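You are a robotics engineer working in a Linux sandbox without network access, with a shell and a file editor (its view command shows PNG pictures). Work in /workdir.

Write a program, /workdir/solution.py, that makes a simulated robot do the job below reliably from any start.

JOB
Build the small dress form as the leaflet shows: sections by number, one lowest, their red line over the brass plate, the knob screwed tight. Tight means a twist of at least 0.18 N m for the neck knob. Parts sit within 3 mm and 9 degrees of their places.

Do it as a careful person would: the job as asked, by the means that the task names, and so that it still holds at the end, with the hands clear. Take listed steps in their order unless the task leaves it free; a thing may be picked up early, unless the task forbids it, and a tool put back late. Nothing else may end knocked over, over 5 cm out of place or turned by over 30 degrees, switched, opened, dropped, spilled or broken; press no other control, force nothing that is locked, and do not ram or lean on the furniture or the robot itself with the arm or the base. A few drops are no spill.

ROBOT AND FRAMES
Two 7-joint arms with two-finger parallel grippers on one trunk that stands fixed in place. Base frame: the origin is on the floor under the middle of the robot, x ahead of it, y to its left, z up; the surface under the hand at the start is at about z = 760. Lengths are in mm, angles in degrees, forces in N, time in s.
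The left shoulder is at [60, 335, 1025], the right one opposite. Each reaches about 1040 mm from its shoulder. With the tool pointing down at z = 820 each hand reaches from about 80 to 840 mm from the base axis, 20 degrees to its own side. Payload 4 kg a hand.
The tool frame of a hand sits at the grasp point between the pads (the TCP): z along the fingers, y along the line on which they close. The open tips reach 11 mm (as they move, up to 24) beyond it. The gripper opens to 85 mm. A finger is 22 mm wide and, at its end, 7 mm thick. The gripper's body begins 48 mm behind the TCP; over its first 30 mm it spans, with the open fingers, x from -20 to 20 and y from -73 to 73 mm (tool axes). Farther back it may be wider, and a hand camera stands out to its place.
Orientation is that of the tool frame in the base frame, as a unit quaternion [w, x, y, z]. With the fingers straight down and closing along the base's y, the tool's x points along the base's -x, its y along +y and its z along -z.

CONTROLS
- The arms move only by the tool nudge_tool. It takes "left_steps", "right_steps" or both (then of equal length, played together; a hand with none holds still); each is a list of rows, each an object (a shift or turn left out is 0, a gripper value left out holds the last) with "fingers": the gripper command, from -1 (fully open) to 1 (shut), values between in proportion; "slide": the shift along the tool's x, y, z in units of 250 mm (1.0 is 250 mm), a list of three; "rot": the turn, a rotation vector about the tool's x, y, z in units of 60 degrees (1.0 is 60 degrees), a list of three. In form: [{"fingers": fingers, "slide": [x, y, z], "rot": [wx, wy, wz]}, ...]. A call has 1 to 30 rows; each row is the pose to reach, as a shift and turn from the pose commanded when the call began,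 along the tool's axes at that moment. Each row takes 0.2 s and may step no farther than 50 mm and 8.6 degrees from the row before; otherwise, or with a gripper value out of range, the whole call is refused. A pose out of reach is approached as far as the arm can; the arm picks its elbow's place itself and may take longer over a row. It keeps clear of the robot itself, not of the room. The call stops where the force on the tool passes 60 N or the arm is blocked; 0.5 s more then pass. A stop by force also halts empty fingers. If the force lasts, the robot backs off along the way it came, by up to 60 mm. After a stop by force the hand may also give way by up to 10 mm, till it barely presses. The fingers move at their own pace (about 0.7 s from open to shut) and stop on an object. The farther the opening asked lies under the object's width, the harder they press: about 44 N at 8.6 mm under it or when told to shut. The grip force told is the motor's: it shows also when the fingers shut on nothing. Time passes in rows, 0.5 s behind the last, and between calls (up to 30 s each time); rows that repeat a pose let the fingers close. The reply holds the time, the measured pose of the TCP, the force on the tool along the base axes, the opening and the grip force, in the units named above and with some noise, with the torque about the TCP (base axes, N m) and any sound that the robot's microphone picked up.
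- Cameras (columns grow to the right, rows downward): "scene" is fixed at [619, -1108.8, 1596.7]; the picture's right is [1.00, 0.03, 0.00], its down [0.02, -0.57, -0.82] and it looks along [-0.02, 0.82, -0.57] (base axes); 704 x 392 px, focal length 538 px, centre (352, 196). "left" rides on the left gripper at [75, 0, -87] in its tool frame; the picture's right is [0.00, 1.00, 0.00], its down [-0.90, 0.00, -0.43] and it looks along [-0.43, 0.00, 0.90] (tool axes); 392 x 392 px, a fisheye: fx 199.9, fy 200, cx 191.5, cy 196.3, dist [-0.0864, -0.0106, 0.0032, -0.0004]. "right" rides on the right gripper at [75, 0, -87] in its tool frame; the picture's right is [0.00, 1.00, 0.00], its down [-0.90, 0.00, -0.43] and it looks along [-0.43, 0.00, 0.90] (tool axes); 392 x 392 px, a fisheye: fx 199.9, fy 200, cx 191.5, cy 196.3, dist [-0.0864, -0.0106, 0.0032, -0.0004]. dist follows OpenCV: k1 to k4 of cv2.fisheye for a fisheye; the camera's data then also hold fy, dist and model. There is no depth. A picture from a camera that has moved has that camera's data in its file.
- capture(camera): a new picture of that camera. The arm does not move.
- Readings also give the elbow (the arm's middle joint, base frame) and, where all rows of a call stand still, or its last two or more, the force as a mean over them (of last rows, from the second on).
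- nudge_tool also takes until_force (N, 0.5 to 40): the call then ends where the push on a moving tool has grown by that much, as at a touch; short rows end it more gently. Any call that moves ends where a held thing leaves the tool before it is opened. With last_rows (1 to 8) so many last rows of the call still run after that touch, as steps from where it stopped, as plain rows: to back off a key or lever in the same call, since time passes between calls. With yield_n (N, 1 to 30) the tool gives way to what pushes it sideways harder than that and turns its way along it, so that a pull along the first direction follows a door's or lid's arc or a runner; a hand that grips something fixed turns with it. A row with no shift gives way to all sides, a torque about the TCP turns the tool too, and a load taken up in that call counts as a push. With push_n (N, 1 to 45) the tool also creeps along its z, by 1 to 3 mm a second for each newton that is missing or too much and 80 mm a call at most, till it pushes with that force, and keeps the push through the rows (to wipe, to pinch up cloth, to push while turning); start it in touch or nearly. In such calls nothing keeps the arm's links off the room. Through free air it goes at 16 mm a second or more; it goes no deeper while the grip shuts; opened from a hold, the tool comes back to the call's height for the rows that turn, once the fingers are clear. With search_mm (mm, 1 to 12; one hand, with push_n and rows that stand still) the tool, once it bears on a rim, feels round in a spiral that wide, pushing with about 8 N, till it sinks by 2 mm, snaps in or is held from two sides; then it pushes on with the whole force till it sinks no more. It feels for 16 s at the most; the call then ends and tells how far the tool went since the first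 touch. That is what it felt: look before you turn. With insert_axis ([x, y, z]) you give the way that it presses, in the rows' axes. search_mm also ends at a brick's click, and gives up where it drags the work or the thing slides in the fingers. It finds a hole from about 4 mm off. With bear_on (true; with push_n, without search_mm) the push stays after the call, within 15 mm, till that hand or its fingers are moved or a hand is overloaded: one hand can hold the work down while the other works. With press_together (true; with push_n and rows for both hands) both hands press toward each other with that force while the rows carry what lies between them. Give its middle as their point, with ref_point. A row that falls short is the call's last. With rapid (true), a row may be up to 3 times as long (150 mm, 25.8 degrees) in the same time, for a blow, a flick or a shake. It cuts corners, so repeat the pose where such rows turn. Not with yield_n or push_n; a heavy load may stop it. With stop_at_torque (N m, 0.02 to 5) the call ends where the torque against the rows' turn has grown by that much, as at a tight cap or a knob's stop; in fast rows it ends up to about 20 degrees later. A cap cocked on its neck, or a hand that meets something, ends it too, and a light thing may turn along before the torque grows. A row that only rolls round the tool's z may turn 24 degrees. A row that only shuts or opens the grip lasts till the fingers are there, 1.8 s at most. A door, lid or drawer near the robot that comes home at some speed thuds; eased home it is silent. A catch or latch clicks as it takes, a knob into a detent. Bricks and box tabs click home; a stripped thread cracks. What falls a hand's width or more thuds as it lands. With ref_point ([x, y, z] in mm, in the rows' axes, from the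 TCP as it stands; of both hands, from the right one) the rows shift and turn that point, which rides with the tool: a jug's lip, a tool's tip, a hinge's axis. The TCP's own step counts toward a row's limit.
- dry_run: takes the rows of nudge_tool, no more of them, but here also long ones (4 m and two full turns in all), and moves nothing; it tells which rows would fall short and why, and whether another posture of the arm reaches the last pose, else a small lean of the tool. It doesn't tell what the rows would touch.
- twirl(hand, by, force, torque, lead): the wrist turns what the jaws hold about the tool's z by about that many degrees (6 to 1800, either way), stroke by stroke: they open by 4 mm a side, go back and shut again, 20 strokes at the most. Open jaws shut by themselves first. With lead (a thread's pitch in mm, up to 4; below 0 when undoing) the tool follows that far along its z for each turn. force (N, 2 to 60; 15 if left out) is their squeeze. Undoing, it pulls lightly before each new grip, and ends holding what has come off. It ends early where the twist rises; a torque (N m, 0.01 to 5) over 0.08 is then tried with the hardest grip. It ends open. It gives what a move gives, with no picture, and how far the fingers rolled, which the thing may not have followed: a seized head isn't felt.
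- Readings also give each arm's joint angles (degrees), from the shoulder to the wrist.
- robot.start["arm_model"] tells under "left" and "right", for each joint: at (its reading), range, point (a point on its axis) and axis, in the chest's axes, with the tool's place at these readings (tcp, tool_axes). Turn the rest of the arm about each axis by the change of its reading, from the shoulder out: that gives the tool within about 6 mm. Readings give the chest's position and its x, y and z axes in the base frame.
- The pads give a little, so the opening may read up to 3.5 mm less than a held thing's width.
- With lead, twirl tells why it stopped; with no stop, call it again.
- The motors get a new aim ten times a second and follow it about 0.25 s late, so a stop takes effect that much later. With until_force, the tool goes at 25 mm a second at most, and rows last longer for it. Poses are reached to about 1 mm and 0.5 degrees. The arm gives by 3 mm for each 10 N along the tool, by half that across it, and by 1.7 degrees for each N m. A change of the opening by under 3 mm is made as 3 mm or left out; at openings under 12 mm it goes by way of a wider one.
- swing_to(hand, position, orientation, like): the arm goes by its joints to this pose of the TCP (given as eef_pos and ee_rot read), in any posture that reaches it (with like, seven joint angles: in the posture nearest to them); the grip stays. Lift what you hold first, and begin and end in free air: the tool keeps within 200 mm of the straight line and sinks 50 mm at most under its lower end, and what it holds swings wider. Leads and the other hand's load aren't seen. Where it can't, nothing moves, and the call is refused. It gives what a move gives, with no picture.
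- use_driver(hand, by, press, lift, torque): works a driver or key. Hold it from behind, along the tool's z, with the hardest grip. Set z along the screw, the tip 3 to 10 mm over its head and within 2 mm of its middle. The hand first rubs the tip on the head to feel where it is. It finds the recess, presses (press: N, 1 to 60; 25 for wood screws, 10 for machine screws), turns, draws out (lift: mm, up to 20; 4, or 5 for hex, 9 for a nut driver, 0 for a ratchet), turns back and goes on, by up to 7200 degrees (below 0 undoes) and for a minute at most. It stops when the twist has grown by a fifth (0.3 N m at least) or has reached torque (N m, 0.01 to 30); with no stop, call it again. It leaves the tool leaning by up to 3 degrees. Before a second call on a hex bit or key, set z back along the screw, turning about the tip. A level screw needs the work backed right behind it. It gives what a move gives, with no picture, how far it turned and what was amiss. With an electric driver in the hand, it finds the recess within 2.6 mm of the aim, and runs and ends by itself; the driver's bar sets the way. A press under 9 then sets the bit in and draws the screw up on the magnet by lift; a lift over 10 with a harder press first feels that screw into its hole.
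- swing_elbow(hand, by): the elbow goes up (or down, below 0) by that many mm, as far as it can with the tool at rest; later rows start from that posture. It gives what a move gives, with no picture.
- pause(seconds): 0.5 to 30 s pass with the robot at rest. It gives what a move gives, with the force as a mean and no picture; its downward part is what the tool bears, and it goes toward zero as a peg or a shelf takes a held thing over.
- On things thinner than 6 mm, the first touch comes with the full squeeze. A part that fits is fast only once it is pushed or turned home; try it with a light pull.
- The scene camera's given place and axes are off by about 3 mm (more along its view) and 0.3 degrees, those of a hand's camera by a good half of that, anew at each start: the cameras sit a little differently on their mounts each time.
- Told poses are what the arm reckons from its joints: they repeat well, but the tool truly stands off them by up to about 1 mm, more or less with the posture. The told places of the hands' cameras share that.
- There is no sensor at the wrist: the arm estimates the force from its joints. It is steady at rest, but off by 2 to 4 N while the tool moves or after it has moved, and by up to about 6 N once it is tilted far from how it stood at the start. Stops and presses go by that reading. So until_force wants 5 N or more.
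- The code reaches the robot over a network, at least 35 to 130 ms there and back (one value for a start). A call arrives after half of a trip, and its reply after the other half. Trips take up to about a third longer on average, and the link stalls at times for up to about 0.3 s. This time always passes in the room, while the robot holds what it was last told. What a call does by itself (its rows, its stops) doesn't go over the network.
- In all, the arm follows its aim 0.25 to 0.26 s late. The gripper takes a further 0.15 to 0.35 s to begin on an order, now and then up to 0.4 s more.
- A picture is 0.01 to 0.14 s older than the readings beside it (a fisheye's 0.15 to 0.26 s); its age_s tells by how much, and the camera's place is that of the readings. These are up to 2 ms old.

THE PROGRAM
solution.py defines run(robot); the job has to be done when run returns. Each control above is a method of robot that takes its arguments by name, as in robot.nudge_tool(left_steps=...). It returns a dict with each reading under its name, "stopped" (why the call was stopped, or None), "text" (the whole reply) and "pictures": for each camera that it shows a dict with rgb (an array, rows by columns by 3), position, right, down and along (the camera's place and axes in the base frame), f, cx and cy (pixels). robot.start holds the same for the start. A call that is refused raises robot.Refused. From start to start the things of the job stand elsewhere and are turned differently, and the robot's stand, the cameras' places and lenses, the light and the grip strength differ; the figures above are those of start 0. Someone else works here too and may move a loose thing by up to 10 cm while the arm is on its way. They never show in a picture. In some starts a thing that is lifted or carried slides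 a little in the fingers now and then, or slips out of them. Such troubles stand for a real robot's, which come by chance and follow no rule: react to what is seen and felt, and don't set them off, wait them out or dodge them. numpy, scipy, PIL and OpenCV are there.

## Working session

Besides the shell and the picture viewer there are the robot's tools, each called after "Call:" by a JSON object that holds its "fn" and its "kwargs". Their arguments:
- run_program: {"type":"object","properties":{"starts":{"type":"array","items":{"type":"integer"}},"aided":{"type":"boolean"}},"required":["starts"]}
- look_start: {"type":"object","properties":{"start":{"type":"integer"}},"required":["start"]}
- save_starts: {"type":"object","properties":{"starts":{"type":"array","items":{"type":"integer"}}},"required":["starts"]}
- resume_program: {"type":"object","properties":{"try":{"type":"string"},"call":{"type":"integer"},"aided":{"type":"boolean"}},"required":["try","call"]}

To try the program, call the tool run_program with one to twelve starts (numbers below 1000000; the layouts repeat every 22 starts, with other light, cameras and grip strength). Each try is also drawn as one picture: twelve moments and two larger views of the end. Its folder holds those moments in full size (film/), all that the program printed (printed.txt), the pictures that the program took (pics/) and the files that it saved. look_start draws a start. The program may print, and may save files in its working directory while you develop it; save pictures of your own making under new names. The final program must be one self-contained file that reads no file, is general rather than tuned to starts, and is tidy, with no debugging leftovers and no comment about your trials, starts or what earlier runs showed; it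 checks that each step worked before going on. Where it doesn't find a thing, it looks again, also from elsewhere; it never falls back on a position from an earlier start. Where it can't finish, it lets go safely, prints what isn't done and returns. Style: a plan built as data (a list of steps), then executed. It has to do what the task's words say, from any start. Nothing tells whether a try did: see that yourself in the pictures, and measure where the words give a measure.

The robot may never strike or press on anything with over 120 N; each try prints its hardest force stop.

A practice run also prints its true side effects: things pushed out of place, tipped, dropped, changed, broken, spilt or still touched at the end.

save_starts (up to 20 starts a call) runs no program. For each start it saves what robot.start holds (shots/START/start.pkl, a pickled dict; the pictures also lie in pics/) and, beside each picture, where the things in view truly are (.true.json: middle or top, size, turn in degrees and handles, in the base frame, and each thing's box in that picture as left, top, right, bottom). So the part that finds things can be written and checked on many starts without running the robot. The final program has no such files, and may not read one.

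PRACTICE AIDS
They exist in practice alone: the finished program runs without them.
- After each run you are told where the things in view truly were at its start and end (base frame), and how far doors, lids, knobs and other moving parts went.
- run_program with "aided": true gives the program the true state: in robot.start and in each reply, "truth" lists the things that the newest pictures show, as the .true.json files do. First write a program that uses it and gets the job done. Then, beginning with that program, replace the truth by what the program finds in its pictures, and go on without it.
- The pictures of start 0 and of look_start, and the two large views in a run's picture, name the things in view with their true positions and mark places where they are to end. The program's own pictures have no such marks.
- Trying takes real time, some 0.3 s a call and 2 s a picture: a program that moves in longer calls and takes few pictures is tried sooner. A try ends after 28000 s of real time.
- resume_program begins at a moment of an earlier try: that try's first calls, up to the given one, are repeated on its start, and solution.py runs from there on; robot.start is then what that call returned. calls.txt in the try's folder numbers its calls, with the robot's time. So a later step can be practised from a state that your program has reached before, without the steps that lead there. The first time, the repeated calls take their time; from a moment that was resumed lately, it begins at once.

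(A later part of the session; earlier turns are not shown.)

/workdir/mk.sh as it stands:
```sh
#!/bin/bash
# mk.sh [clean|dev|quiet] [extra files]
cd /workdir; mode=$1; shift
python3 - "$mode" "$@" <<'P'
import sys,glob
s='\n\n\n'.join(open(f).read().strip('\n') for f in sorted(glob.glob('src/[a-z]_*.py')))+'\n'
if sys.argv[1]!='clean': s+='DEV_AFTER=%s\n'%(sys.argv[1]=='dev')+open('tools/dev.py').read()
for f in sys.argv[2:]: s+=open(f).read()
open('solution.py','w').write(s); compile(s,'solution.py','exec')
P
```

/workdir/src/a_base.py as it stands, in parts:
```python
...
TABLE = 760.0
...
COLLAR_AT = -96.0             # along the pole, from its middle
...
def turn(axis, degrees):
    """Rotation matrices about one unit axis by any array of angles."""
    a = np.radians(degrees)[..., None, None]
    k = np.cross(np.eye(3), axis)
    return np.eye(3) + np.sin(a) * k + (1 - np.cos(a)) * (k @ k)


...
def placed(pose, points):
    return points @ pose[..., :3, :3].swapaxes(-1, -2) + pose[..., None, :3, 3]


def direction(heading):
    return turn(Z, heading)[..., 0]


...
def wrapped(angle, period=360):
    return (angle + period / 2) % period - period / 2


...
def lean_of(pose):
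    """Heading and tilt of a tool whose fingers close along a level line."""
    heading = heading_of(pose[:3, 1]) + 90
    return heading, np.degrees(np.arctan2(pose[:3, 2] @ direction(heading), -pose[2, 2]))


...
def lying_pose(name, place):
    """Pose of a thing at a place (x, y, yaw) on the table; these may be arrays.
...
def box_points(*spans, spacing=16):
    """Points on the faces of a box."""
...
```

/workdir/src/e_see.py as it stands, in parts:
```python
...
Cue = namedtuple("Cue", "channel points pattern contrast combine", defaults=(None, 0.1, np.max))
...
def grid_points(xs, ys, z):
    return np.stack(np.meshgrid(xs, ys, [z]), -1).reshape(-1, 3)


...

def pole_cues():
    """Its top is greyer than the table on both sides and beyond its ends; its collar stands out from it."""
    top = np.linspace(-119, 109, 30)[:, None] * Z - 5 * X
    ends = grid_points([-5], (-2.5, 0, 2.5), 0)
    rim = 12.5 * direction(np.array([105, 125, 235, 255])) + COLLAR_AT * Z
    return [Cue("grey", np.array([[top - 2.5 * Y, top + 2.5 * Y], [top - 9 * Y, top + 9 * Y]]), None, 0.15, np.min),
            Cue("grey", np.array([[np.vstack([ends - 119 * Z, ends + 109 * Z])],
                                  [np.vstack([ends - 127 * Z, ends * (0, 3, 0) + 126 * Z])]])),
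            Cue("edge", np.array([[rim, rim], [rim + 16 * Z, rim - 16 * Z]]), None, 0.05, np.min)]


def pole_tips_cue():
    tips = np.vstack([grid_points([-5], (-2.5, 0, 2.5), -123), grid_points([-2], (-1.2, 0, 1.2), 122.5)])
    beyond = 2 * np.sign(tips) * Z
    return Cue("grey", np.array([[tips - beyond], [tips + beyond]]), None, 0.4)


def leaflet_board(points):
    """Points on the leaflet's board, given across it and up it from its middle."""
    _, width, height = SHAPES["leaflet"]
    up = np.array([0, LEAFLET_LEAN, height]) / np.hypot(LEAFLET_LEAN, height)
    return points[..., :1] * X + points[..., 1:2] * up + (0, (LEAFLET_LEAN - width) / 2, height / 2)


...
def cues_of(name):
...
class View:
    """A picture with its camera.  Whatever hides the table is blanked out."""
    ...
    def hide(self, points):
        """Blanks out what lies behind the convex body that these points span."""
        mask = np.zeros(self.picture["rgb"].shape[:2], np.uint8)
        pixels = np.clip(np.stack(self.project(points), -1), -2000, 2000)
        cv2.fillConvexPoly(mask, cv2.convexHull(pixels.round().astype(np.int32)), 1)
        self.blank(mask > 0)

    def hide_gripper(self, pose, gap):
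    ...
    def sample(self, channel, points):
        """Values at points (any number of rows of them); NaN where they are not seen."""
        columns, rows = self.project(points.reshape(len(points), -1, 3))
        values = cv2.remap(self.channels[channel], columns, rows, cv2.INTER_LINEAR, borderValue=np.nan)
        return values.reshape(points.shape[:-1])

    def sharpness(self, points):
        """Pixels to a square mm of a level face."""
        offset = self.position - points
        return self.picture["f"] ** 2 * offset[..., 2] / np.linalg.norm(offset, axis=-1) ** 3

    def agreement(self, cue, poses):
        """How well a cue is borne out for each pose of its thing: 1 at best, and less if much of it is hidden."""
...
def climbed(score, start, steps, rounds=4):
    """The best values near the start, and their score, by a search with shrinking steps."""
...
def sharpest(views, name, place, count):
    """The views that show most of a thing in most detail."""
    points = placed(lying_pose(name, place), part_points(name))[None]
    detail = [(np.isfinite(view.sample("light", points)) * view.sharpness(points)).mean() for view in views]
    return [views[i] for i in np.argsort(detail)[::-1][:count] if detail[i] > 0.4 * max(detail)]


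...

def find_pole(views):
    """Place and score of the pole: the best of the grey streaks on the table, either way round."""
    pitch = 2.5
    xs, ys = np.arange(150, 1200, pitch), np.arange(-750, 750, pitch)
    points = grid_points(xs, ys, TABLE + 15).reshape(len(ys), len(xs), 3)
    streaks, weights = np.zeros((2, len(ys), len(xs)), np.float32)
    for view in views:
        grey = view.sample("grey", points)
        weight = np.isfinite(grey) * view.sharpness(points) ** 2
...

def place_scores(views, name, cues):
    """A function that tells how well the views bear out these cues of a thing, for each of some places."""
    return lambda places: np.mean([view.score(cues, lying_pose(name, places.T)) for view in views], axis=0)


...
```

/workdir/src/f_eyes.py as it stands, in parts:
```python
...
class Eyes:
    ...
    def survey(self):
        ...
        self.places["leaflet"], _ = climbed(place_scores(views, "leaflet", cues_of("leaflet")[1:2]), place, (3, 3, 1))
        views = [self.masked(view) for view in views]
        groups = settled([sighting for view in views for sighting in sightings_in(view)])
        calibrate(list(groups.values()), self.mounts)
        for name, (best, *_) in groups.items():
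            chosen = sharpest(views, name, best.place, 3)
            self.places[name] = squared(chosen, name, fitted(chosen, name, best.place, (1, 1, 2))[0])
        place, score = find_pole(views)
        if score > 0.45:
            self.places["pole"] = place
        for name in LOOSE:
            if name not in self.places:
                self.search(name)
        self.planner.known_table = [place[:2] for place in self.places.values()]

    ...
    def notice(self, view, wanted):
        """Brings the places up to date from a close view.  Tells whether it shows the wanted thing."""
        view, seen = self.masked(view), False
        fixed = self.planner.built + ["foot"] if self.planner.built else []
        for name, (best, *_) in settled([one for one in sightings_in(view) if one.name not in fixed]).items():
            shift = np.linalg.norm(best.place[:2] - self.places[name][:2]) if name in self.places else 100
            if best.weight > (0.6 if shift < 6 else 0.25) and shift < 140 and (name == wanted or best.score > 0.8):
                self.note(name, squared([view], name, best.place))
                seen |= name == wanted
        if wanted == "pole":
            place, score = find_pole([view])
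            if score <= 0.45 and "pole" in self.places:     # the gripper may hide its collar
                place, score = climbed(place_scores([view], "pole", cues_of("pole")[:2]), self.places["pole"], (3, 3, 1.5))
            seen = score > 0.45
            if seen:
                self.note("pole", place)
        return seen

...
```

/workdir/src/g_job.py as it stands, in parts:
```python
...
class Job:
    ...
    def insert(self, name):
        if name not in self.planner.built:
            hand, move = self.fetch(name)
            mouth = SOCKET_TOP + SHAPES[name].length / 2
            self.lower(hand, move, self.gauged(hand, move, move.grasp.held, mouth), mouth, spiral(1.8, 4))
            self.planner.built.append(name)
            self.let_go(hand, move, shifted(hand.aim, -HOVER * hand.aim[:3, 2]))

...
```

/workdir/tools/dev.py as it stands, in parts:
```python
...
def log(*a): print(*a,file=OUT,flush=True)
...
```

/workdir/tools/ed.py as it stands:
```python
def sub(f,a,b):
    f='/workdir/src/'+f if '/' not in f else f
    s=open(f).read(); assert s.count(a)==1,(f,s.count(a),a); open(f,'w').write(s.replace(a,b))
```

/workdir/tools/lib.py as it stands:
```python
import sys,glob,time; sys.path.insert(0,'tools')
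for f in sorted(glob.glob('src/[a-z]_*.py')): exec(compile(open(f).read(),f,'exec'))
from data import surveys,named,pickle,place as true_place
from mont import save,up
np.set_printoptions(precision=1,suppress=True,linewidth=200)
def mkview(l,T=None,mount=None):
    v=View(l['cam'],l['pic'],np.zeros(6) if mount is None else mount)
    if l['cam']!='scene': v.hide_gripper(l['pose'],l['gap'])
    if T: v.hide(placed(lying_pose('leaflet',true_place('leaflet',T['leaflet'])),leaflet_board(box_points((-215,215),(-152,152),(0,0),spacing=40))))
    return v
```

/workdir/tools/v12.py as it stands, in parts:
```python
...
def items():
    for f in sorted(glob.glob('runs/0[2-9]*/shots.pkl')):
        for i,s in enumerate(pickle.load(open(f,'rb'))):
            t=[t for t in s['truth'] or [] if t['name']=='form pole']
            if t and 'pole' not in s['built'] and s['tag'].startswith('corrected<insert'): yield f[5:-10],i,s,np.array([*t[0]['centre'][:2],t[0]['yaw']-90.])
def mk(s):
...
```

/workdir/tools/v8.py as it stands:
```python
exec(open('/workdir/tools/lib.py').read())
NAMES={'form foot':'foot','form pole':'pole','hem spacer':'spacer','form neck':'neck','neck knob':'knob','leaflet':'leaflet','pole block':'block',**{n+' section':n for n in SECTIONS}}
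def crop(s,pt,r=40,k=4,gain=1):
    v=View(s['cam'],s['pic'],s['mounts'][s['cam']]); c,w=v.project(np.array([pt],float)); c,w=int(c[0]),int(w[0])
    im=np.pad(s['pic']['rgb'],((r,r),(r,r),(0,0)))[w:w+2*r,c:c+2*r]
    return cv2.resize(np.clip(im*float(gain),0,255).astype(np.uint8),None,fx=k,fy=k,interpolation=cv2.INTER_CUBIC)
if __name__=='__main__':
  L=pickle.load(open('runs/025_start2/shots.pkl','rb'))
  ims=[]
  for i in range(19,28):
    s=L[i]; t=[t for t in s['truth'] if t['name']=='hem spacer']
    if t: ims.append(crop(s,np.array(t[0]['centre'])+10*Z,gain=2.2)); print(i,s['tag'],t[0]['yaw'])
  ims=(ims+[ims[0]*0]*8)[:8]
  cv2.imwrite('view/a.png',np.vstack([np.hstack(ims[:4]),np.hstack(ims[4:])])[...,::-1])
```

```bash
cd /workdir && sed -i "s/if t and 'pole' not in s\['built'\]/if t and 'mounts' in s and 'built' in s and 'pole' not in s['built']/" tools/v12.py && python3 tools/v12.py
```

```text
159
026_start11 18 tilt 50 err [ -7.6   1.8 177.1] 0.33 [73. 32. -5.] true 0.32 [91. 69.  0.] [-1.8  1.3 -0.1]
026_start11 20 tilt 50 err [  -9.4    2.9 -178.8] 0.39 [72. 42.  9.] true 0.32 [91. 69.  0.] [-0.9  1.2 -0.1]
026_start11 22 tilt 50 err [ -8.7   0.1 178.2] 0.38 [74. 39.  5.] true 0.32 [91. 69.  0.] [-1.6  0.9  0. ]
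026_start11 24 tilt 50 err [-2.1  0.9  0.1] 0.32 [91. 69.  0.] true 0.32 [91. 69.  0.] [-1.4  1.   0. ]
026_start11 26 tilt 50 err [ -9.1   0.8 177.6] 0.38 [70. 32. 10.] true 0.32 [91. 69.  0.] [-1.8  1.3 -0.1]
026_start11 28 tilt 50 err [ -11.1   -0.  -179.9] 0.35 [87. 61. -7.] true 0.32 [91. 69.  0.] [-0.7  1.3 -0.1]
026_start11 30 tilt 50 err [  -9.6    3.2 -178.8] 0.37 [66. 38. 12.] true 0.32 [91. 69.  0.] [-0.9  1.2 -0.2]
026_start11 32 tilt 50 err [ -10.5    3.2 -179. ] 0.33 [68. 43. -5.] true 0.32 [91. 69.  0.] [-1.4  1.  -0.1]
026_start11 34 tilt 50 err [ -13.1    4.3 -179.6] 0.34 [ 58.  42. -30.] true 0.32 [91. 69.  0.] [-0.2  1.  -0.1]
026_start11 36 tilt 50 err [ -9.3   1.6 177.2] 0.33 [ 73.  30. -15.] true 0.32 [91. 69.  0.] [-1.9  1.  -0.1]
026_start11 38 tilt 50 err [ -7.6   1.2 177.6] 0.34 [74. 33.  3.] true 0.32 [91. 69.  0.] [-1.3  1.3 -0.2]
026_start11 40 tilt 50 err [ -5.5   0.9 177.6] 0.34 [70. 31.  6.] true 0.32 [91. 69.  0.] [-0.4  1.2  0. ]
026_start11 42 tilt 50 err [ -7.3   0.4 177.4] 0.33 [69. 29. -6.] true 0.32 [91. 69.  0.] [-0.7  0.8 -0.2]
026_start11 44 tilt 50 err [ -7.8   0.6 177.8] 0.34 [71. 30.  5.] true 0.32 [92. 69.  0.] [-2.   1.2 -0.4]
026_start11 46 tilt 50 err [  -8.7    2.2 -178.6] 0.36 [75. 38.  6.] true 0.32 [91. 69.  0.] [-1.1  1.1  0. ]
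026_start11 48 tilt 50 err [-13.    2.1 177.6] 0.36 [ 79.  47. -20.] true 0.32 [91. 69.  0.] [-1.5  1.2 -0.1]
026_start11 50 tilt 50 err [ -7.7   0.2 178. ] 0.35 [70. 28. 14.] true 0.32 [91. 69.  0.] [-1.8  1.3 -0.1]
026_start11 52 tilt 50 err [ -8.4  -0.3 178. ] 0.37 [69. 33.  7.] true 0.32 [92. 69.  0.] [-1.   0.9 -0.1]
026_start11 54 tilt 50 err [  -9.6    3.2 -178.6] 0.34 [66. 32. 10.] true 0.32 [91. 69.  0.] [-1.6  1.4 -0.2]
026_start11 56 tilt 50 err [  -9.9    2.2 -178.4] 0.37 [72. 42.  0.] true 0.32 [91. 68.  0.] [ 0.1  0.9 -0.1]
026_start11 58 tilt 50 err [-12.2   1.1 177.6] 0.37 [ 78.  47. -14.] true 0.32 [91. 69.  0.] [-0.7  0.8 -0.4]
026_start11 60 tilt 50 err [ -10.1    1.5 -178.1] 0.34 [75. 42.  3.] true 0.32 [91. 69.  0.] [-1.4  1.  -0.1]
026_start11 62 tilt 50 err [-1.9  1.4 -0.1] 0.32 [91. 69.  0.] true 0.32 [91. 69.  0.] [-1.4  1.5 -0.2]
026_start11 64 tilt 50 err [ -9.8   0.4 177.8] 0.32 [ 69.  33. -24.] true 0.32 [91. 69.  0.] [-1.3  1.3 -0.1]
026_start11 66 tilt 50 err [  -9.6    1.2 -177.9] 0.35 [75. 36.  1.] true 0.32 [91. 69.  0.] [-1.7  1.1 -0.2]
026_start11 68 tilt 50 err [ -10.2    2.1 -178.2] 0.34 [69. 35. -4.] true 0.32 [91. 69.  0.] [-1.   0.9 -0.2]
026_start11 70 tilt 50 err [ -13.7    2.3 -179. ] 0.35 [77. 46. -8.] true 0.32 [91. 69.  0.] [-0.8  1.  -0.1]
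026_start11 72 tilt 50 err [-14.1   0.7 178. ] 0.39 [ 72.  39. -27.] true 0.32 [91. 69.  0.] [-1.9  1.5 -0.1]
026_start11 74 tilt 50 err [  -9.2    1.  -177.5] 0.34 [ 74.  41. -10.] true 0.32 [91. 69.  0.] [-0.7  1.3 -0.2]
026_start11 76 tilt 50 err [ -8.8   1.3 177.4] 0.38 [72. 32.  2.] true 0.32 [91. 69.  0.] [-1.8  1.3  0. ]
026_start11 78 tilt 50 err [-13.4   1.6 177.4] 0.36 [ 73.  37. -38.] true 0.32 [91. 69.  0.] [-2.2  1.4 -0.1]
026_start11 80 tilt 50 err [ -9.4   0.3 177.6] 0.37 [70. 34.  9.] true 0.32 [91. 69.  0.] [-2.1  0.8 -0.1]
026_start11 82 tilt 50 err [ -7.2   1.2 177.2] 0.33 [71. 26.  6.] true 0.32 [91. 69.  0.] [-1.6  0.9 -0.1]
026_start11 84 tilt 50 err [ -7.5   1.7 177.2] 0.33 [72. 33.  7.] true 0.32 [91. 69.  0.] [-0.7  1.3  0. ]
026_start11 86 tilt 50 err [ -9.5   1.  177.8] 0.36 [76. 36. -9.] true 0.32 [91. 69.  0.] [-0.9  1.2 -0.2]
026_start11 88 tilt 50 err [ -8.2  -0.8 178.2] 0.37 [69. 35. 13.] true 0.32 [91. 69.  0.] [-0.6  0.5 -0.1]
026_start11 90 tilt 50 err [ -6.9   0.9 177.6] 0.35 [67. 29.  3.] true 0.32 [91. 69.  0.] [-0.3  1.6 -0.1]
026_start11 92 tilt 50 err [ -8.9   1.3 177.4] 0.34 [ 76.  33. -11.] true 0.32 [91. 69.  0.] [-1.   0.9 -0.2]
026_start11 94 tilt 50 err [-0.4  0.5 -0.3] 0.32 [91. 69.  0.] true 0.32 [91. 69.  0.] [-1.1  0.5 -0.2]
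026_start11 96 tilt 50 err [-22.    1.4 179.3] 0.33 [91. 59.  4.] true 0.32 [91. 69.  0.] [-1.5  1.2 -0.4]
026_start11 98 tilt 50 err [  -9.6    2.2 -178.6] 0.37 [75. 36. -2.] true 0.32 [92. 69.  0.] [-0.9  1.2 -0.1]
026_start11 100 tilt 50 err [ -13.8   -0.3 -179.6] 0.34 [88. 63.  3.] true 0.32 [91. 69.  0.] [-0.5  1.4 -0.1]
026_start11 102 tilt 50 err [ -7.2   1.5 177.4] 0.36 [72. 31.  4.] true 0.32 [91. 69.  0.] [-0.7  1.3  0. ]
026_start11 104 tilt 50 err [ -7.1   1.1 177.4] 0.35 [69. 34.  1.] true 0.32 [91. 69.  0.] [-0.9  1.2 -0.1]
026_start11 106 tilt 50 err [ -8.1   1.  177.4] 0.33 [71. 33.  1.] true 0.32 [91. 69.  0.] [-0.8  1.  -0.1]
026_start11 108 tilt 50 err [-10.9   2.1 177.4] 0.35 [ 77.  38. -16.] true 0.32 [91. 69.  0.] [-0.5  1.4  0. ]
026_start11 110 tilt 50 err [-12.4   1.3 177.8] 0.36 [ 76.  39. -19.] true 0.32 [92. 69.  0.] [-1.5  1.2 -0.1]
026_start11 112 tilt 50 err [-1.5  0.9  0.1] 0.32 [91. 69.  0.] true 0.32 [91. 69.  0.] [-1.4  1.   0. ]
026_start11 114 tilt 50 err [ -6.9   0.  177.8] 0.35 [67. 29.  7.] true 0.32 [91. 69.  0.] [-1.9  1.  -0.1]
026_start11 116 tilt 50 err [-12.6   0.3 178.4] 0.38 [ 71.  44. -21.] true 0.32 [91. 69.  0.] [-0.3  1.6 -0.2]
026_start11 118 tilt 50 err [ -10.4    1.5 -177.9] 0.33 [76. 40. -3.] true 0.32 [91. 69.  0.] [-0.3  1.6 -0.1]
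026_start11 120 tilt 50 err [ -8.6   1.2 177.4] 0.36 [75. 30. -4.] true 0.32 [91. 69.  0.] [-1.7  1.1 -0.2]
026_start11 122 tilt 50 err [  -8.2    2.4 -178.4] 0.35 [74. 41. -3.] true 0.32 [91. 69.  0.] [ 0.6  1.5 -0.2]
026_start11 124 tilt 50 err [  -9.3    3.6 -179. ] 0.35 [64. 36. 23.] true 0.32 [91. 69.  0.] [-1.5  1.2 -0.2]
026_start11 126 tilt 50 err [  -8.6    1.5 -178.6] 0.34 [77. 37. 14.] true 0.32 [91. 69.  0.] [-1.8  0.7 -0.1]
026_start11 128 tilt 50 err [-15.5   0.3 179.3] 0.34 [82. 60.  4.] true 0.32 [91. 69.  0.] [-1.5  1.8 -0.2]
026_start11 130 tilt 50 err [ -9.    1.  177.4] 0.33 [ 71.  30. -19.] true 0.32 [91. 69.  0.] [-1.7  1.1  0.1]
026_start11 132 tilt 50 err [-14.7  -0.5 178.2] 0.36 [ 63.  37. -37.] true 0.32 [91. 69.  0.] [-1.6  1.4 -0.2]
026_start11 134 tilt 50 err [ -4.5   0.4 177.4] 0.34 [67. 27. 24.] true 0.32 [91. 69.  0.] [-0.9  1.2 -0.1]
026_start3 18 tilt 35 err [ 115.5    1.5 -177.7] 0.57 [43. 56. 99.] true 0.32 [91. 69.  0.] [ 0.9 -1.7 -0.4]
026_start3 19 tilt 50 err [ 146.4    2.6 -176. ] 0.28 [29.  7. 90.] true 0.22 [39. 69.  0.] [-1.6  0.7 -1.8]
026_start3 21 tilt 35 err [ 116.2    1.  -177.7] 0.53 [40. 44. 73.] true 0.32 [91. 69.  0.] [ 0.6 -1.9 -0.4]
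026_start3 22 tilt 50 err [ 115.     0.  -178.1] 0.32 [30. 13. 38.] true 0.22 [39. 69.  0.] [-0.4 -0.9 -0.5]
026_start3 24 tilt 35 err [ 148.6    2.1 -176.9] 0.45 [31. 43. 54.] true 0.32 [91. 69.  0.] [ 0.7 -2.2 -0.5]
026_start9 19 tilt 35 err [ 80.   -4.1 175.8] 0.34 [28. 26. 60.] true 0.32 [90. 69.  0.] [-0.5  0.2  0.2]
026_start9 21 tilt 35 err [  -9.1   -0.7 -179.6] 0.38 [88. 65. 12.] true 0.32 [89. 69.  0.] [ 0.7 -0.7  0.1]
026_start9 23 tilt 35 err [ -12.    -0.1 -179.4] 0.41 [89. 62.  7.] true 0.32 [90. 69.  0.] [-1.1  0.   0.2]
026_start9 25 tilt 35 err [ -9.5   0.  179.3] 0.37 [87. 58.  5.] true 0.32 [90. 69.  0.] [-0.  -0.7  0.5]
026_start9 27 tilt 35 err [ 79.6  -4.3 175.8] 0.35 [31. 27. 61.] true 0.32 [90. 69.  0.] [-0.9 -0.1  0.4]
026_start9 29 tilt 35 err [ -10.5   -0.2 -179.9] 0.41 [89. 65. 12.] true 0.32 [90. 69.  0.] [-0.7 -1.   0.4]
026_start9 31 tilt 35 err [-11.5  -0.3 179.3] 0.38 [86. 57.  1.] true 0.32 [90. 69.  0.] [-0.5 -0.2  0.4]
026_start9 33 tilt 35 err [ -10.9   -0.4 -179.8] 0.41 [89. 64.  2.] true 0.32 [90. 69.  0.] [-0.9 -0.9  0.1]
026_start9 35 tilt 35 err [ -11.     0.7 -179.9] 0.37 [86. 62. 12.] true 0.32 [89. 69.  0.] [-1.3 -0.8  0.1]
026_start9 37 tilt 35 err [-10.6  -0.1 179.9] 0.40 [89. 66.  7.] true 0.32 [90. 69.  0.] [-0.9 -1.2  0.5]
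026_start9 39 tilt 35 err [-13.3   0.9 179.5] 0.44 [82. 59. 18.] true 0.32 [89. 69.  0.] [-3.4 -1.5  0.4]
026_start9 41 tilt 35 err [-12.8   0.  179.9] 0.40 [88. 63. 13.] true 0.32 [90. 69.  0.] [-1.6 -0.8  0.2]
026_start9 43 tilt 35 err [ -11.5   -1.1 -179.4] 0.37 [89. 63.  9.] true 0.32 [90. 69.  0.] [-1.8 -0.6  0. ]
026_start9 45 tilt 35 err [-10.1   0.5 179.9] 0.40 [88. 64. 16.] true 0.32 [89. 69.  0.] [-0.7  0.   0.2]
026_start9 47 tilt 35 err [ -11.3   -0.6 -179.2] 0.39 [87. 58.  9.] true 0.32 [89. 70.  0.] [-1.3 -1.2  0.4]
026_start9 49 tilt 35 err [ -11.4   -1.4 -179.6] 0.39 [88. 64.  2.] true 0.32 [90. 69.  0.] [-1.9 -0.1  0.1]
026_start9 51 tilt 35 err [ -9.9   1.1 179.7] 0.43 [85. 63. 20.] true 0.32 [89. 69.  0.] [-0.2 -0.9  0.4]
026_start9 53 tilt 35 err [ -8.5  -0.3 179.7] 0.40 [88. 63. 16.] true 0.32 [90. 69.  0.] [ 0.2 -0.5  0.2]
026_start9 55 tilt 35 err [ -11.2   -1.  -179.9] 0.40 [89. 64. 14.] true 0.32 [90. 69.  0.] [-1.3 -0.8  0.4]
026_start9 57 tilt 35 err [-10.3   0.3 179.9] 0.41 [88. 66. 10.] true 0.32 [90. 69.  0.] [-0.9 -0.9  0.2]
026_start9 59 tilt 35 err [-10.4  -0.2 179.5] 0.38 [87. 64. 12.] true 0.32 [90. 69.  0.] [-0.6 -1.6  0.4]
026_start9 61 tilt 35 err [ -10.2   -1.  -179.9] 0.42 [89. 65. 19.] true 0.32 [90. 69.  0.] [-0.2 -1.2  0.2]
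026_start9 63 tilt 35 err [ -10.8   -1.4 -179.4] 0.37 [89. 65.  9.] true 0.32 [90. 69.  0.] [-1.1 -0.7  0.2]
026_start9 65 tilt 35 err [ -9.5   1.  179.7] 0.38 [87. 63. 11.] true 0.32 [90. 69.  0.] [-0.2 -0.5  0.4]
026_start9 67 tilt 35 err [ -11.1   -1.1 -178.6] 0.39 [87. 61. 15.] true 0.32 [90. 69.  0.] [-1.3 -0.5  0.4]
026_start9 69 tilt 35 err [ -9.3   0.1 179.5] 0.41 [87. 61. 15.] true 0.32 [90. 69.  0.] [-0.4 -0.7  0.4]
026_start9 71 tilt 35 err [ -11.1   -0.7 -179.4] 0.37 [89. 66.  3.] true 0.32 [89. 69.  0.] [-0.5 -0.2  0.4]
026_start9 73 tilt 35 err [  -8.8   -0.4 -179.8] 0.38 [86. 61.  3.] true 0.32 [89. 69.  0.] [ 0.5 -1.6  0.4]
026_start9 75 tilt 35 err [ -7.6   0.6 179.7] 0.40 [88. 64.  9.] true 0.32 [90. 69.  0.] [ 0.2 -0.2  0.4]
026_start9 77 tilt 35 err [-11.6   1.7 179.5] 0.38 [86. 65.  7.] true 0.32 [89. 69.  0.] [-1.9 -0.1  0.4]
026_start9 79 tilt 35 err [ -10.2   -0.5 -179. ] 0.35 [88. 62.  4.] true 0.32 [90. 69.  0.] [-0.3  0.4  0.1]
026_start9 81 tilt 35 err [  -9.8   -1.9 -179.2] 0.39 [89. 67.  8.] true 0.32 [90. 69.  0.] [-0.2 -0.9  0.5]
026_start9 83 tilt 35 err [ -9.9  -0.  179.9] 0.37 [89. 66.  0.] true 0.32 [90. 69.  0.] [-0.4 -0.7  0.4]
026_start9 85 tilt 35 err [ -8.7  -0.2 178.8] 0.39 [82. 47.  8.] true 0.32 [90. 69.  0.] [-0.  -0.4  0.4]
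026_start9 87 tilt 35 err [ -19.9    0.3 -179.9] 0.35 [89. 55. -6.] true 0.32 [90. 69.  0.] [-2.1 -0.6  0.1]
026_start9 89 tilt 35 err [ 80.8  -4.  175.9] 0.35 [33. 29. 54.] true 0.32 [90. 69.  0.] [-0.7 -0.3  0.4]
026_start9 91 tilt 35 err [  -8.6    0.7 -179.8] 0.38 [86. 64.  2.] true 0.32 [90. 69.  0.] [ 0.7 -0.7  0.2]
026_start9 93 tilt 35 err [ -18.4   -1.5 -179.2] 0.36 [90. 59.  5.] true 0.32 [90. 69.  0.] [-0.9 -0.9  0.4]
026_start9 95 tilt 35 err [ -9.4  -0.  179.5] 0.44 [87. 64. 12.] true 0.32 [90. 69.  0.] [-0.4 -1.   0.2]
026_start9 97 tilt 35 err [ -9.8   0.4 179.7] 0.43 [88. 66. 16.] true 0.32 [90. 69.  0.] [-1.1 -1.   0.4]
026_start9 99 tilt 35 err [ -9.9  -0.1 179.7] 0.40 [88. 64.  8.] true 0.32 [90. 69.  0.] [-0.2 -1.6  0.5]
026_start9 101 tilt 35 err [-10.7   0.  179.9] 0.39 [88. 64. 15.] true 0.32 [90. 69.  0.] [-1.1 -0.7  0.4]
026_start9 103 tilt 35 err [ -10.2   -0.4 -179.9] 0.42 [89. 66. 18.] true 0.32 [90. 69.  0.] [-0.6 -0.9  0.5]
026_start9 105 tilt 35 err [ -10.7   -2.  -179.6] 0.38 [86. 61.  1.] true 0.32 [90. 69.  0.] [-0.2 -0.5  0.4]
026_start9 107 tilt 35 err [-10.1   1.  179.7] 0.49 [86. 65. 29.] true 0.32 [90. 69.  0.] [-0.4 -0.7  0.2]
026_start9 108 tilt 35 err [  -9.3    0.8 -179. ] 0.40 [84. 52.  8.] true 0.32 [89. 69.  0.] [-1.1 -0.3  0.5]
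026_start9 110 tilt 35 err [ -10.8   -1.4 -179.2] 0.39 [88. 64. 13.] true 0.32 [89. 69.  0.] [-1.4 -0.3  0.2]
026_start9 112 tilt 35 err [ -9.5   0.9 179.7] 0.39 [86. 63. 15.] true 0.32 [90. 69.  0.] [-1.5 -1.   0.2]
026_start9 114 tilt 35 err [-11.5   0.4 179.5] 0.36 [87. 65.  4.] true 0.32 [90. 69.  0.] [-1.3 -1.2  0.4]
026_start9 116 tilt 35 err [-19.    0.  179.7] 0.40 [88. 60. -6.] true 0.32 [89. 69.  0.] [-0.9 -1.6  0.4]
026_start9 118 tilt 35 err [-10.9   0.8 179.9] 0.39 [88. 65. 13.] true 0.32 [90. 69.  0.] [-1.3 -0.5  0.2]
026_start9 120 tilt 35 err [-11.5   0.5 179.7] 0.42 [88. 64. 13.] true 0.32 [90. 69.  0.] [-1.3 -0.8  0.5]
026_start9 122 tilt 35 err [ 79.6  -5.5 175.9] 0.35 [33. 28. 58.] true 0.32 [90. 70.  0.] [-0.4 -1.4  0.1]
026_start9 124 tilt 35 err [-10.4   0.4 179.9] 0.39 [89. 64. 12.] true 0.32 [90. 69.  0.] [-0.  -0.4  0.2]
026_start9 126 tilt 35 err [ -11.7   -0.4 -179.9] 0.38 [89. 64. 11.] true 0.32 [90. 69.  0.] [-2.  -0.5  0.2]
026_start9 128 tilt 35 err [ 79.7  -3.8 175.9] 0.38 [32. 32. 60.] true 0.32 [90. 69.  0.] [-1.2  0.2  0.4]
026_start9 130 tilt 35 err [-11.5   1.1 179.5] 0.39 [88. 66.  2.] true 0.32 [90. 70.  0.] [-0.9 -0.1  0.2]
026_start9 132 tilt 35 err [ -10.9   -0.7 -179.8] 0.42 [89. 64.  4.] true 0.32 [90. 69.  0.] [-1.3 -1.2  0.4]
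026_start9 134 tilt 35 err [ -12.6   -1.9 -179.6] 0.39 [87. 62. 11.] true 0.32 [90. 69.  0.] [-0.2 -0.2  0.4]
033_start1 19 tilt 50 err [-4.3 -1.7 -0.1] 0.32 [92. 68.  0.] true 0.32 [92. 68.  0.] [-3.4 -1.6 -0.2]
033_start11 18 tilt 50 err [ -8.3   0.3 177.2] 0.34 [69. 30. -8.] true 0.32 [91. 69.  0.] [-0.8  1.  -0.1]
033_start4 18 tilt 35 err [-20.1  -2.3 179.6] 0.37 [84. 54. -5.] true 0.32 [91. 69.  0.] [-3.  -0.3  0. ]
033_start9 22 tilt 45 err [  -1.5    1.7 -178.2] 0.48 [56. 37. 41.] true 0.71 [87. 68. 67.] [ 2.2  1.5 -0.6]
033_start9 26 tilt -20 err [-57.9  -3.3   0.2] 0.65 [73. 63. 59.] true 0.79 [91. 83. 73.] [-1.  -2.2  0.5]
033_start9 28 tilt -20 err [-56.7  -3.3   0.4] 0.71 [73. 67. 69.] true 0.59 [91. 74. 43.] [-1.7 -1.8  0.5]
033_start9 30 tilt -20 err [-59.   -3.6   0.2] 0.64 [69. 70. 40.] true 0.59 [91. 89. 39.] [-1.5 -2.2  0.1]
```

```bash
cd /workdir && cat > /tmp/e3.py <<'E'
import sys; sys.path.insert(0,'tools')
from ed import sub
s=open('src/e_see.py').read()
a=s.index('def pole_cues'); b=s.index('def leaflet_board')
s=s[:a]+'''def pole_tips_cue(margin, contrast):
    tips = np.vstack([grid_points([-5], (-2.5, 0, 2.5), -123), grid_points([-2], (-1.2, 0, 1.2), 122.5)])
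    beyond = margin * np.sign(tips) * Z
    return Cue("grey", np.array([[tips - beyond], [tips + beyond]]), None, contrast)


def pole_cues():
    """Its top is greyer than the table on both sides and beyond its ends; its collar stands out from it."""
    top = np.linspace(-119, 109, 30)[:, None] * Z - 5 * X
    rim = 12.5 * direction(np.array([105, 125, 235, 255])) + COLLAR_AT * Z
    return [Cue("grey", np.array([[top - 2.5 * Y, top + 2.5 * Y], [top - 9 * Y, top + 9 * Y]]), None, 0.15, np.min),
            pole_tips_cue(4.5, 0.15),
            Cue("edge", np.array([[rim, rim], [rim + 16 * Z, rim - 16 * Z]]), None, 0.05, np.min)]


'''+s[b:]
a=s.index('def find_pole'); b=s.index('def place_scores')
s=s[:a]+'''def pole_near(views, place, reach):
    """Place and score of the pole within some reach along its line, the same way round."""
    views = sharpest(views, "pole", place, 4)
    if not views:
        return place, 0

    def scores(places):
        poses = lying_pose("pole", places.T)
        return np.average([[view.agreement(cue, poses) for cue in cues_of("pole")] for view in views], axis=0,
                          weights=[view.sharpness(poses[0, :3, 3]) for view in views]).T @ (0.45, 0.3, 0.25)

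    starts = place + grid_points(np.arange(-reach, reach + 1, 3), (-6, -3, 0, 3, 6), 0) @ turn(Z, place[2]).T
    place, score = climbed(scores, starts[scores(starts).argmax()], (3, 3, 1.5))
    places = place + np.arange(-8, 8.1, 0.5)[:, None] * direction(place[2])
    tips = sum(view.agreement(pole_tips_cue(2, 0.4), lying_pose("pole", places.T)) for view in views[:2])
    return places[np.argmax(tips - 0.005 * np.linalg.norm(places - place, axis=1))], score


def find_pole(views):
    """Place and score of the pole: the best of the grey streaks on the table, either way round."""
    pitch = 2.5
    xs, ys = np.arange(150, 1200, pitch), np.arange(-750, 750, pitch)
    points = grid_points(xs, ys, TABLE + 15).reshape(len(ys), len(xs), 3)
    streaks, weights = np.zeros((2, len(ys), len(xs)), np.float32)
    for view in views:
        grey = view.sample("grey", points)
        weight = np.isfinite(grey) * view.sharpness(points) ** 2
        ridges = cv2.morphologyEx(np.nan_to_num(grey, nan=9), cv2.MORPH_TOPHAT, np.ones((8, 8), np.uint8))
        streaks += weight * np.minimum(ridges, 0.3)
        weights += weight
    streaks /= weights + 0.003
    guesses, reach = [], int(120 / pitch)
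    for yaw in range(0, 180, 3):
        line = np.zeros((2 * reach + 1,) * 2, np.float32)
        end = reach * direction(yaw)[:2]
        cv2.line(line, np.round(reach - end).astype(int).tolist(), np.round(reach + end).astype(int).tolist(), 1)
        response = cv2.filter2D(streaks, -1, line / line.sum())
        guesses.append((response.max(), *points.reshape(-1, 3)[response.argmax(), :2], yaw))
    fits = [pole_near(views, np.array([x, y, yaw + flip]), 72)
            for (_, x, y, yaw), flip in product(sorted(guesses, reverse=True)[:5], (0, 180))]
    return max(fits, key=lambda fit: fit[1])


'''+s[b:]
open('src/e_see.py','w').write(s)
E
python3 /tmp/e3.py; cat > tools/v12.py <<'E'
exec(open('tools/v8.py').read().split("if __name__")[0])
from multiprocessing import Pool
def items():
    for f in sorted(glob.glob('runs/0[2-9]*/shots.pkl')):
        L=pickle.load(open(f,'rb')); seen={}; sv=[]
        for i,s in enumerate(L):
            if 'built' not in s or 'mounts' not in s or 'pole' in s['built']: break
            t=[t for t in s['truth'] or [] if t['name']=='form pole']
            if t and s['tag'].startswith('corrected<insert'):
                k=round(lean_of(s['pose'])[1]); seen[k]=seen.get(k,0)+1
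                T=np.array([*t[0]['centre'][:2],t[0]['yaw']-90.])
                if sv: yield 'S',f[5:-10],i,[dict(x,places=s['places'],mounts=s['mounts']) for x in sv],T; sv=[]
                if seen[k]<4: yield 'H',f[5:-10],i,[s],T
            elif s['tag'].startswith('survey'): sv.append(s)
def mk(s):
    v=View(s['cam'],s['pic'],s['mounts'][s['cam']]); v.hide_gripper(s['pose'],s['gap'])
    v.hide(placed(lying_pose('leaflet',s['places']['leaflet']),leaflet_board(box_points((-215,215),(-152,152),(0,0),spacing=40)))); return v
def E(p,t):
    d=(p-t)[:2]@turn(Z,t[2])[:2,:2]; return np.array([*d,wrapped(p[2]-t[2])]).round().astype(int)
def one(it):
    k,n,i,S,t=it; V=[mk(s) for s in S]; p,sc=find_pole(V); tt,ts=pole_near(V,t+(2,-2,1),9); f,fs=pole_near(V,t+(0,0,180),21)
    d=max(pole_near(V,t+o*direction(t[2]),9)[1] for o in (-60,-35,35,60))
    return k,np.abs(E(p,t)).max()>4,sc,ts,ts-fs,d,np.abs(E(tt,t)).max(),f'{k} {n} {i} glob {E(p,t)} {sc:.2f} loc {E(tt,t)} {ts:.2f} flip {fs:.2f} slid {d:.2f}'
if __name__=='__main__':
    R=Pool(4).map(one,list(items()))
    for k in 'SH':
        A=np.array([r[1:7] for r in R if r[0]==k]); print(k,len(A),'bad',A[:,0].sum(),'pct(0,10,50,100) of glob,loc,flipmargin,slid,err'); print((np.percentile(A[:,1:],(0,10,50,100),axis=0).T*100).round())
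    for r in [r for r in R if r[1] or r[4]<.05 or r[6]>3][:16]: print(r[-1])
E
python3 tools/v12.py
```

```text
S 12 bad 0.0 pct(0,10,50,100) of glob,loc,flipmargin,slid,err
[[ 63.  65.  76.  82.]
 [ 62.  65.  76.  82.]
 [  8.  18.  27.  47.]
 [ 27.  27.  35.  43.]
 [100. 100. 200. 400.]]
H 41 bad 6.0 pct(0,10,50,100) of glob,loc,flipmargin,slid,err
[[ 37.  60.  82.  93.]
 [ 37.  60.  82.  93.]
 [ -3.   1.  19.  35.]
 [ 34.  37.  43.  61.]
 [  0. 100. 100. 500.]]
S 025_start2 17 glob [-4 -1  0] 0.74 loc [-4 -1  0] 0.74 flip 0.49 slid 0.35
H 026_start11 18 glob [-2  1  0] 0.60 loc [-2  1  0] 0.60 flip 0.56 slid 0.45
H 026_start11 20 glob [0 1 0] 0.61 loc [0 1 0] 0.61 flip 0.56 slid 0.42
H 026_start11 22 glob [-1  1  0] 0.60 loc [0 1 0] 0.60 flip 0.56 slid 0.44
H 026_start3 18 glob [  -8   -2 -180] 0.65 loc [ 1 -2  0] 0.61 flip 0.65 slid 0.56
H 026_start3 19 glob [ 146    3 -176] 0.37 loc [-1 -1 -1] 0.37 flip 0.38 slid 0.34
H 026_start3 21 glob [ 0 -2  0] 0.61 loc [ 0 -2  0] 0.61 flip 0.60 slid 0.58
H 026_start3 22 glob [ 148    2 -177] 0.40 loc [ 0 -2  0] 0.37 flip 0.34 slid 0.35
H 026_start3 24 glob [ 0 -2  0] 0.61 loc [ 0 -2  0] 0.61 flip 0.60 slid 0.46
H 026_start9 19 glob [-1  0  0] 0.61 loc [-1  0  0] 0.61 flip 0.60 slid 0.61
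H 026_start9 21 glob [  -9    0 -180] 0.61 loc [ 0 -1  0] 0.60 flip 0.61 slid 0.60
H 026_start9 23 glob [ -12    0 -180] 0.63 loc [-2  0  0] 0.60 flip 0.63 slid 0.46
H 033_start1 19 glob [-4 -1  0] 0.60 loc [-5 -1  0] 0.60 flip 0.59 slid 0.40
H 033_start11 18 glob [-1  1  0] 0.61 loc [-1  1  0] 0.61 flip 0.59 slid 0.47
H 033_start4 18 glob [-4  0  0] 0.61 loc [-4 -1  0] 0.61 flip 0.59 slid 0.61
H 033_start9 22 glob [ 122    2 -179] 0.40 loc [1 1 0] 0.80 flip 0.60 slid 0.39
```

```bash
cd /workdir && cat > /tmp/e4.py <<'E'
import sys; sys.path.insert(0,'tools')
from ed import sub
sub('f_eyes.py','''            if score <= 0.45 and "pole" in self.places:     # the gripper may hide its collar
                place, score = climbed(place_scores([view], "pole", cues_of("pole")[:2]), self.places["pole"], (3, 3, 1.5))
            seen = score > 0.45
            if seen:
''','''            seen = score > 0.63
            if "pole" in self.places:       # with its collar hidden, only the last place tells which way it points
                near, near_score = pole_near([view], self.places["pole"], 9)
                if near_score > max(0.55, score - 0.12):
                    place, seen = near, True
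            if seen:
''')
sub('f_eyes.py','''        if score > 0.45:
            self.places["pole"]''','''        if score > 0.55:
            self.places["pole"]''')
E
python3 /tmp/e4.py; cat > tools/sum.py <<'E'
import sys,glob,re
for d in sorted(glob.glob('runs/%s_*'%sys.argv[1])):
    L=open(d+'/log.txt').read().split('\n'); o=[]
    for l in L:
        if l.startswith('MOVE') and 'mount' not in l: o.append(l.split()[1][:3]+':'+l.split()[2][0])
        elif l.startswith('SEATED'):
            v=[abs(float(x)) for x in re.findall(r'-?\d+\.\d*',l)]; o.append(l.split()[1][:3]+('(%.0f,%.0f)'%(max(v[:2]),v[2]) if max(v)>2 else ''))
        elif l.startswith('GAUGED') and abs(float(l.split()[2]))>2.5: o.append('g'+l.split()[2])
        elif l.startswith('TROUBLE'): o.append('<<'+l[8:60]+'>>')
        elif l.startswith('NOTICE') and 'False' in l: o.append('?')
        elif l.startswith('KNOB'): o.append(l[12:].split('[')[0].strip())
        elif l.startswith(('SOUND','FOOT')): o.append(l[:110])
    g=[float(m) for m in re.findall(r'gap [\d.]+ ([\d.]+) J','\n'.join(L))]
    print(d[5:],'grip',max(g),' '.join(o)[:900])
E
./mk.sh quiet && echo ok
```

```text
ok
```

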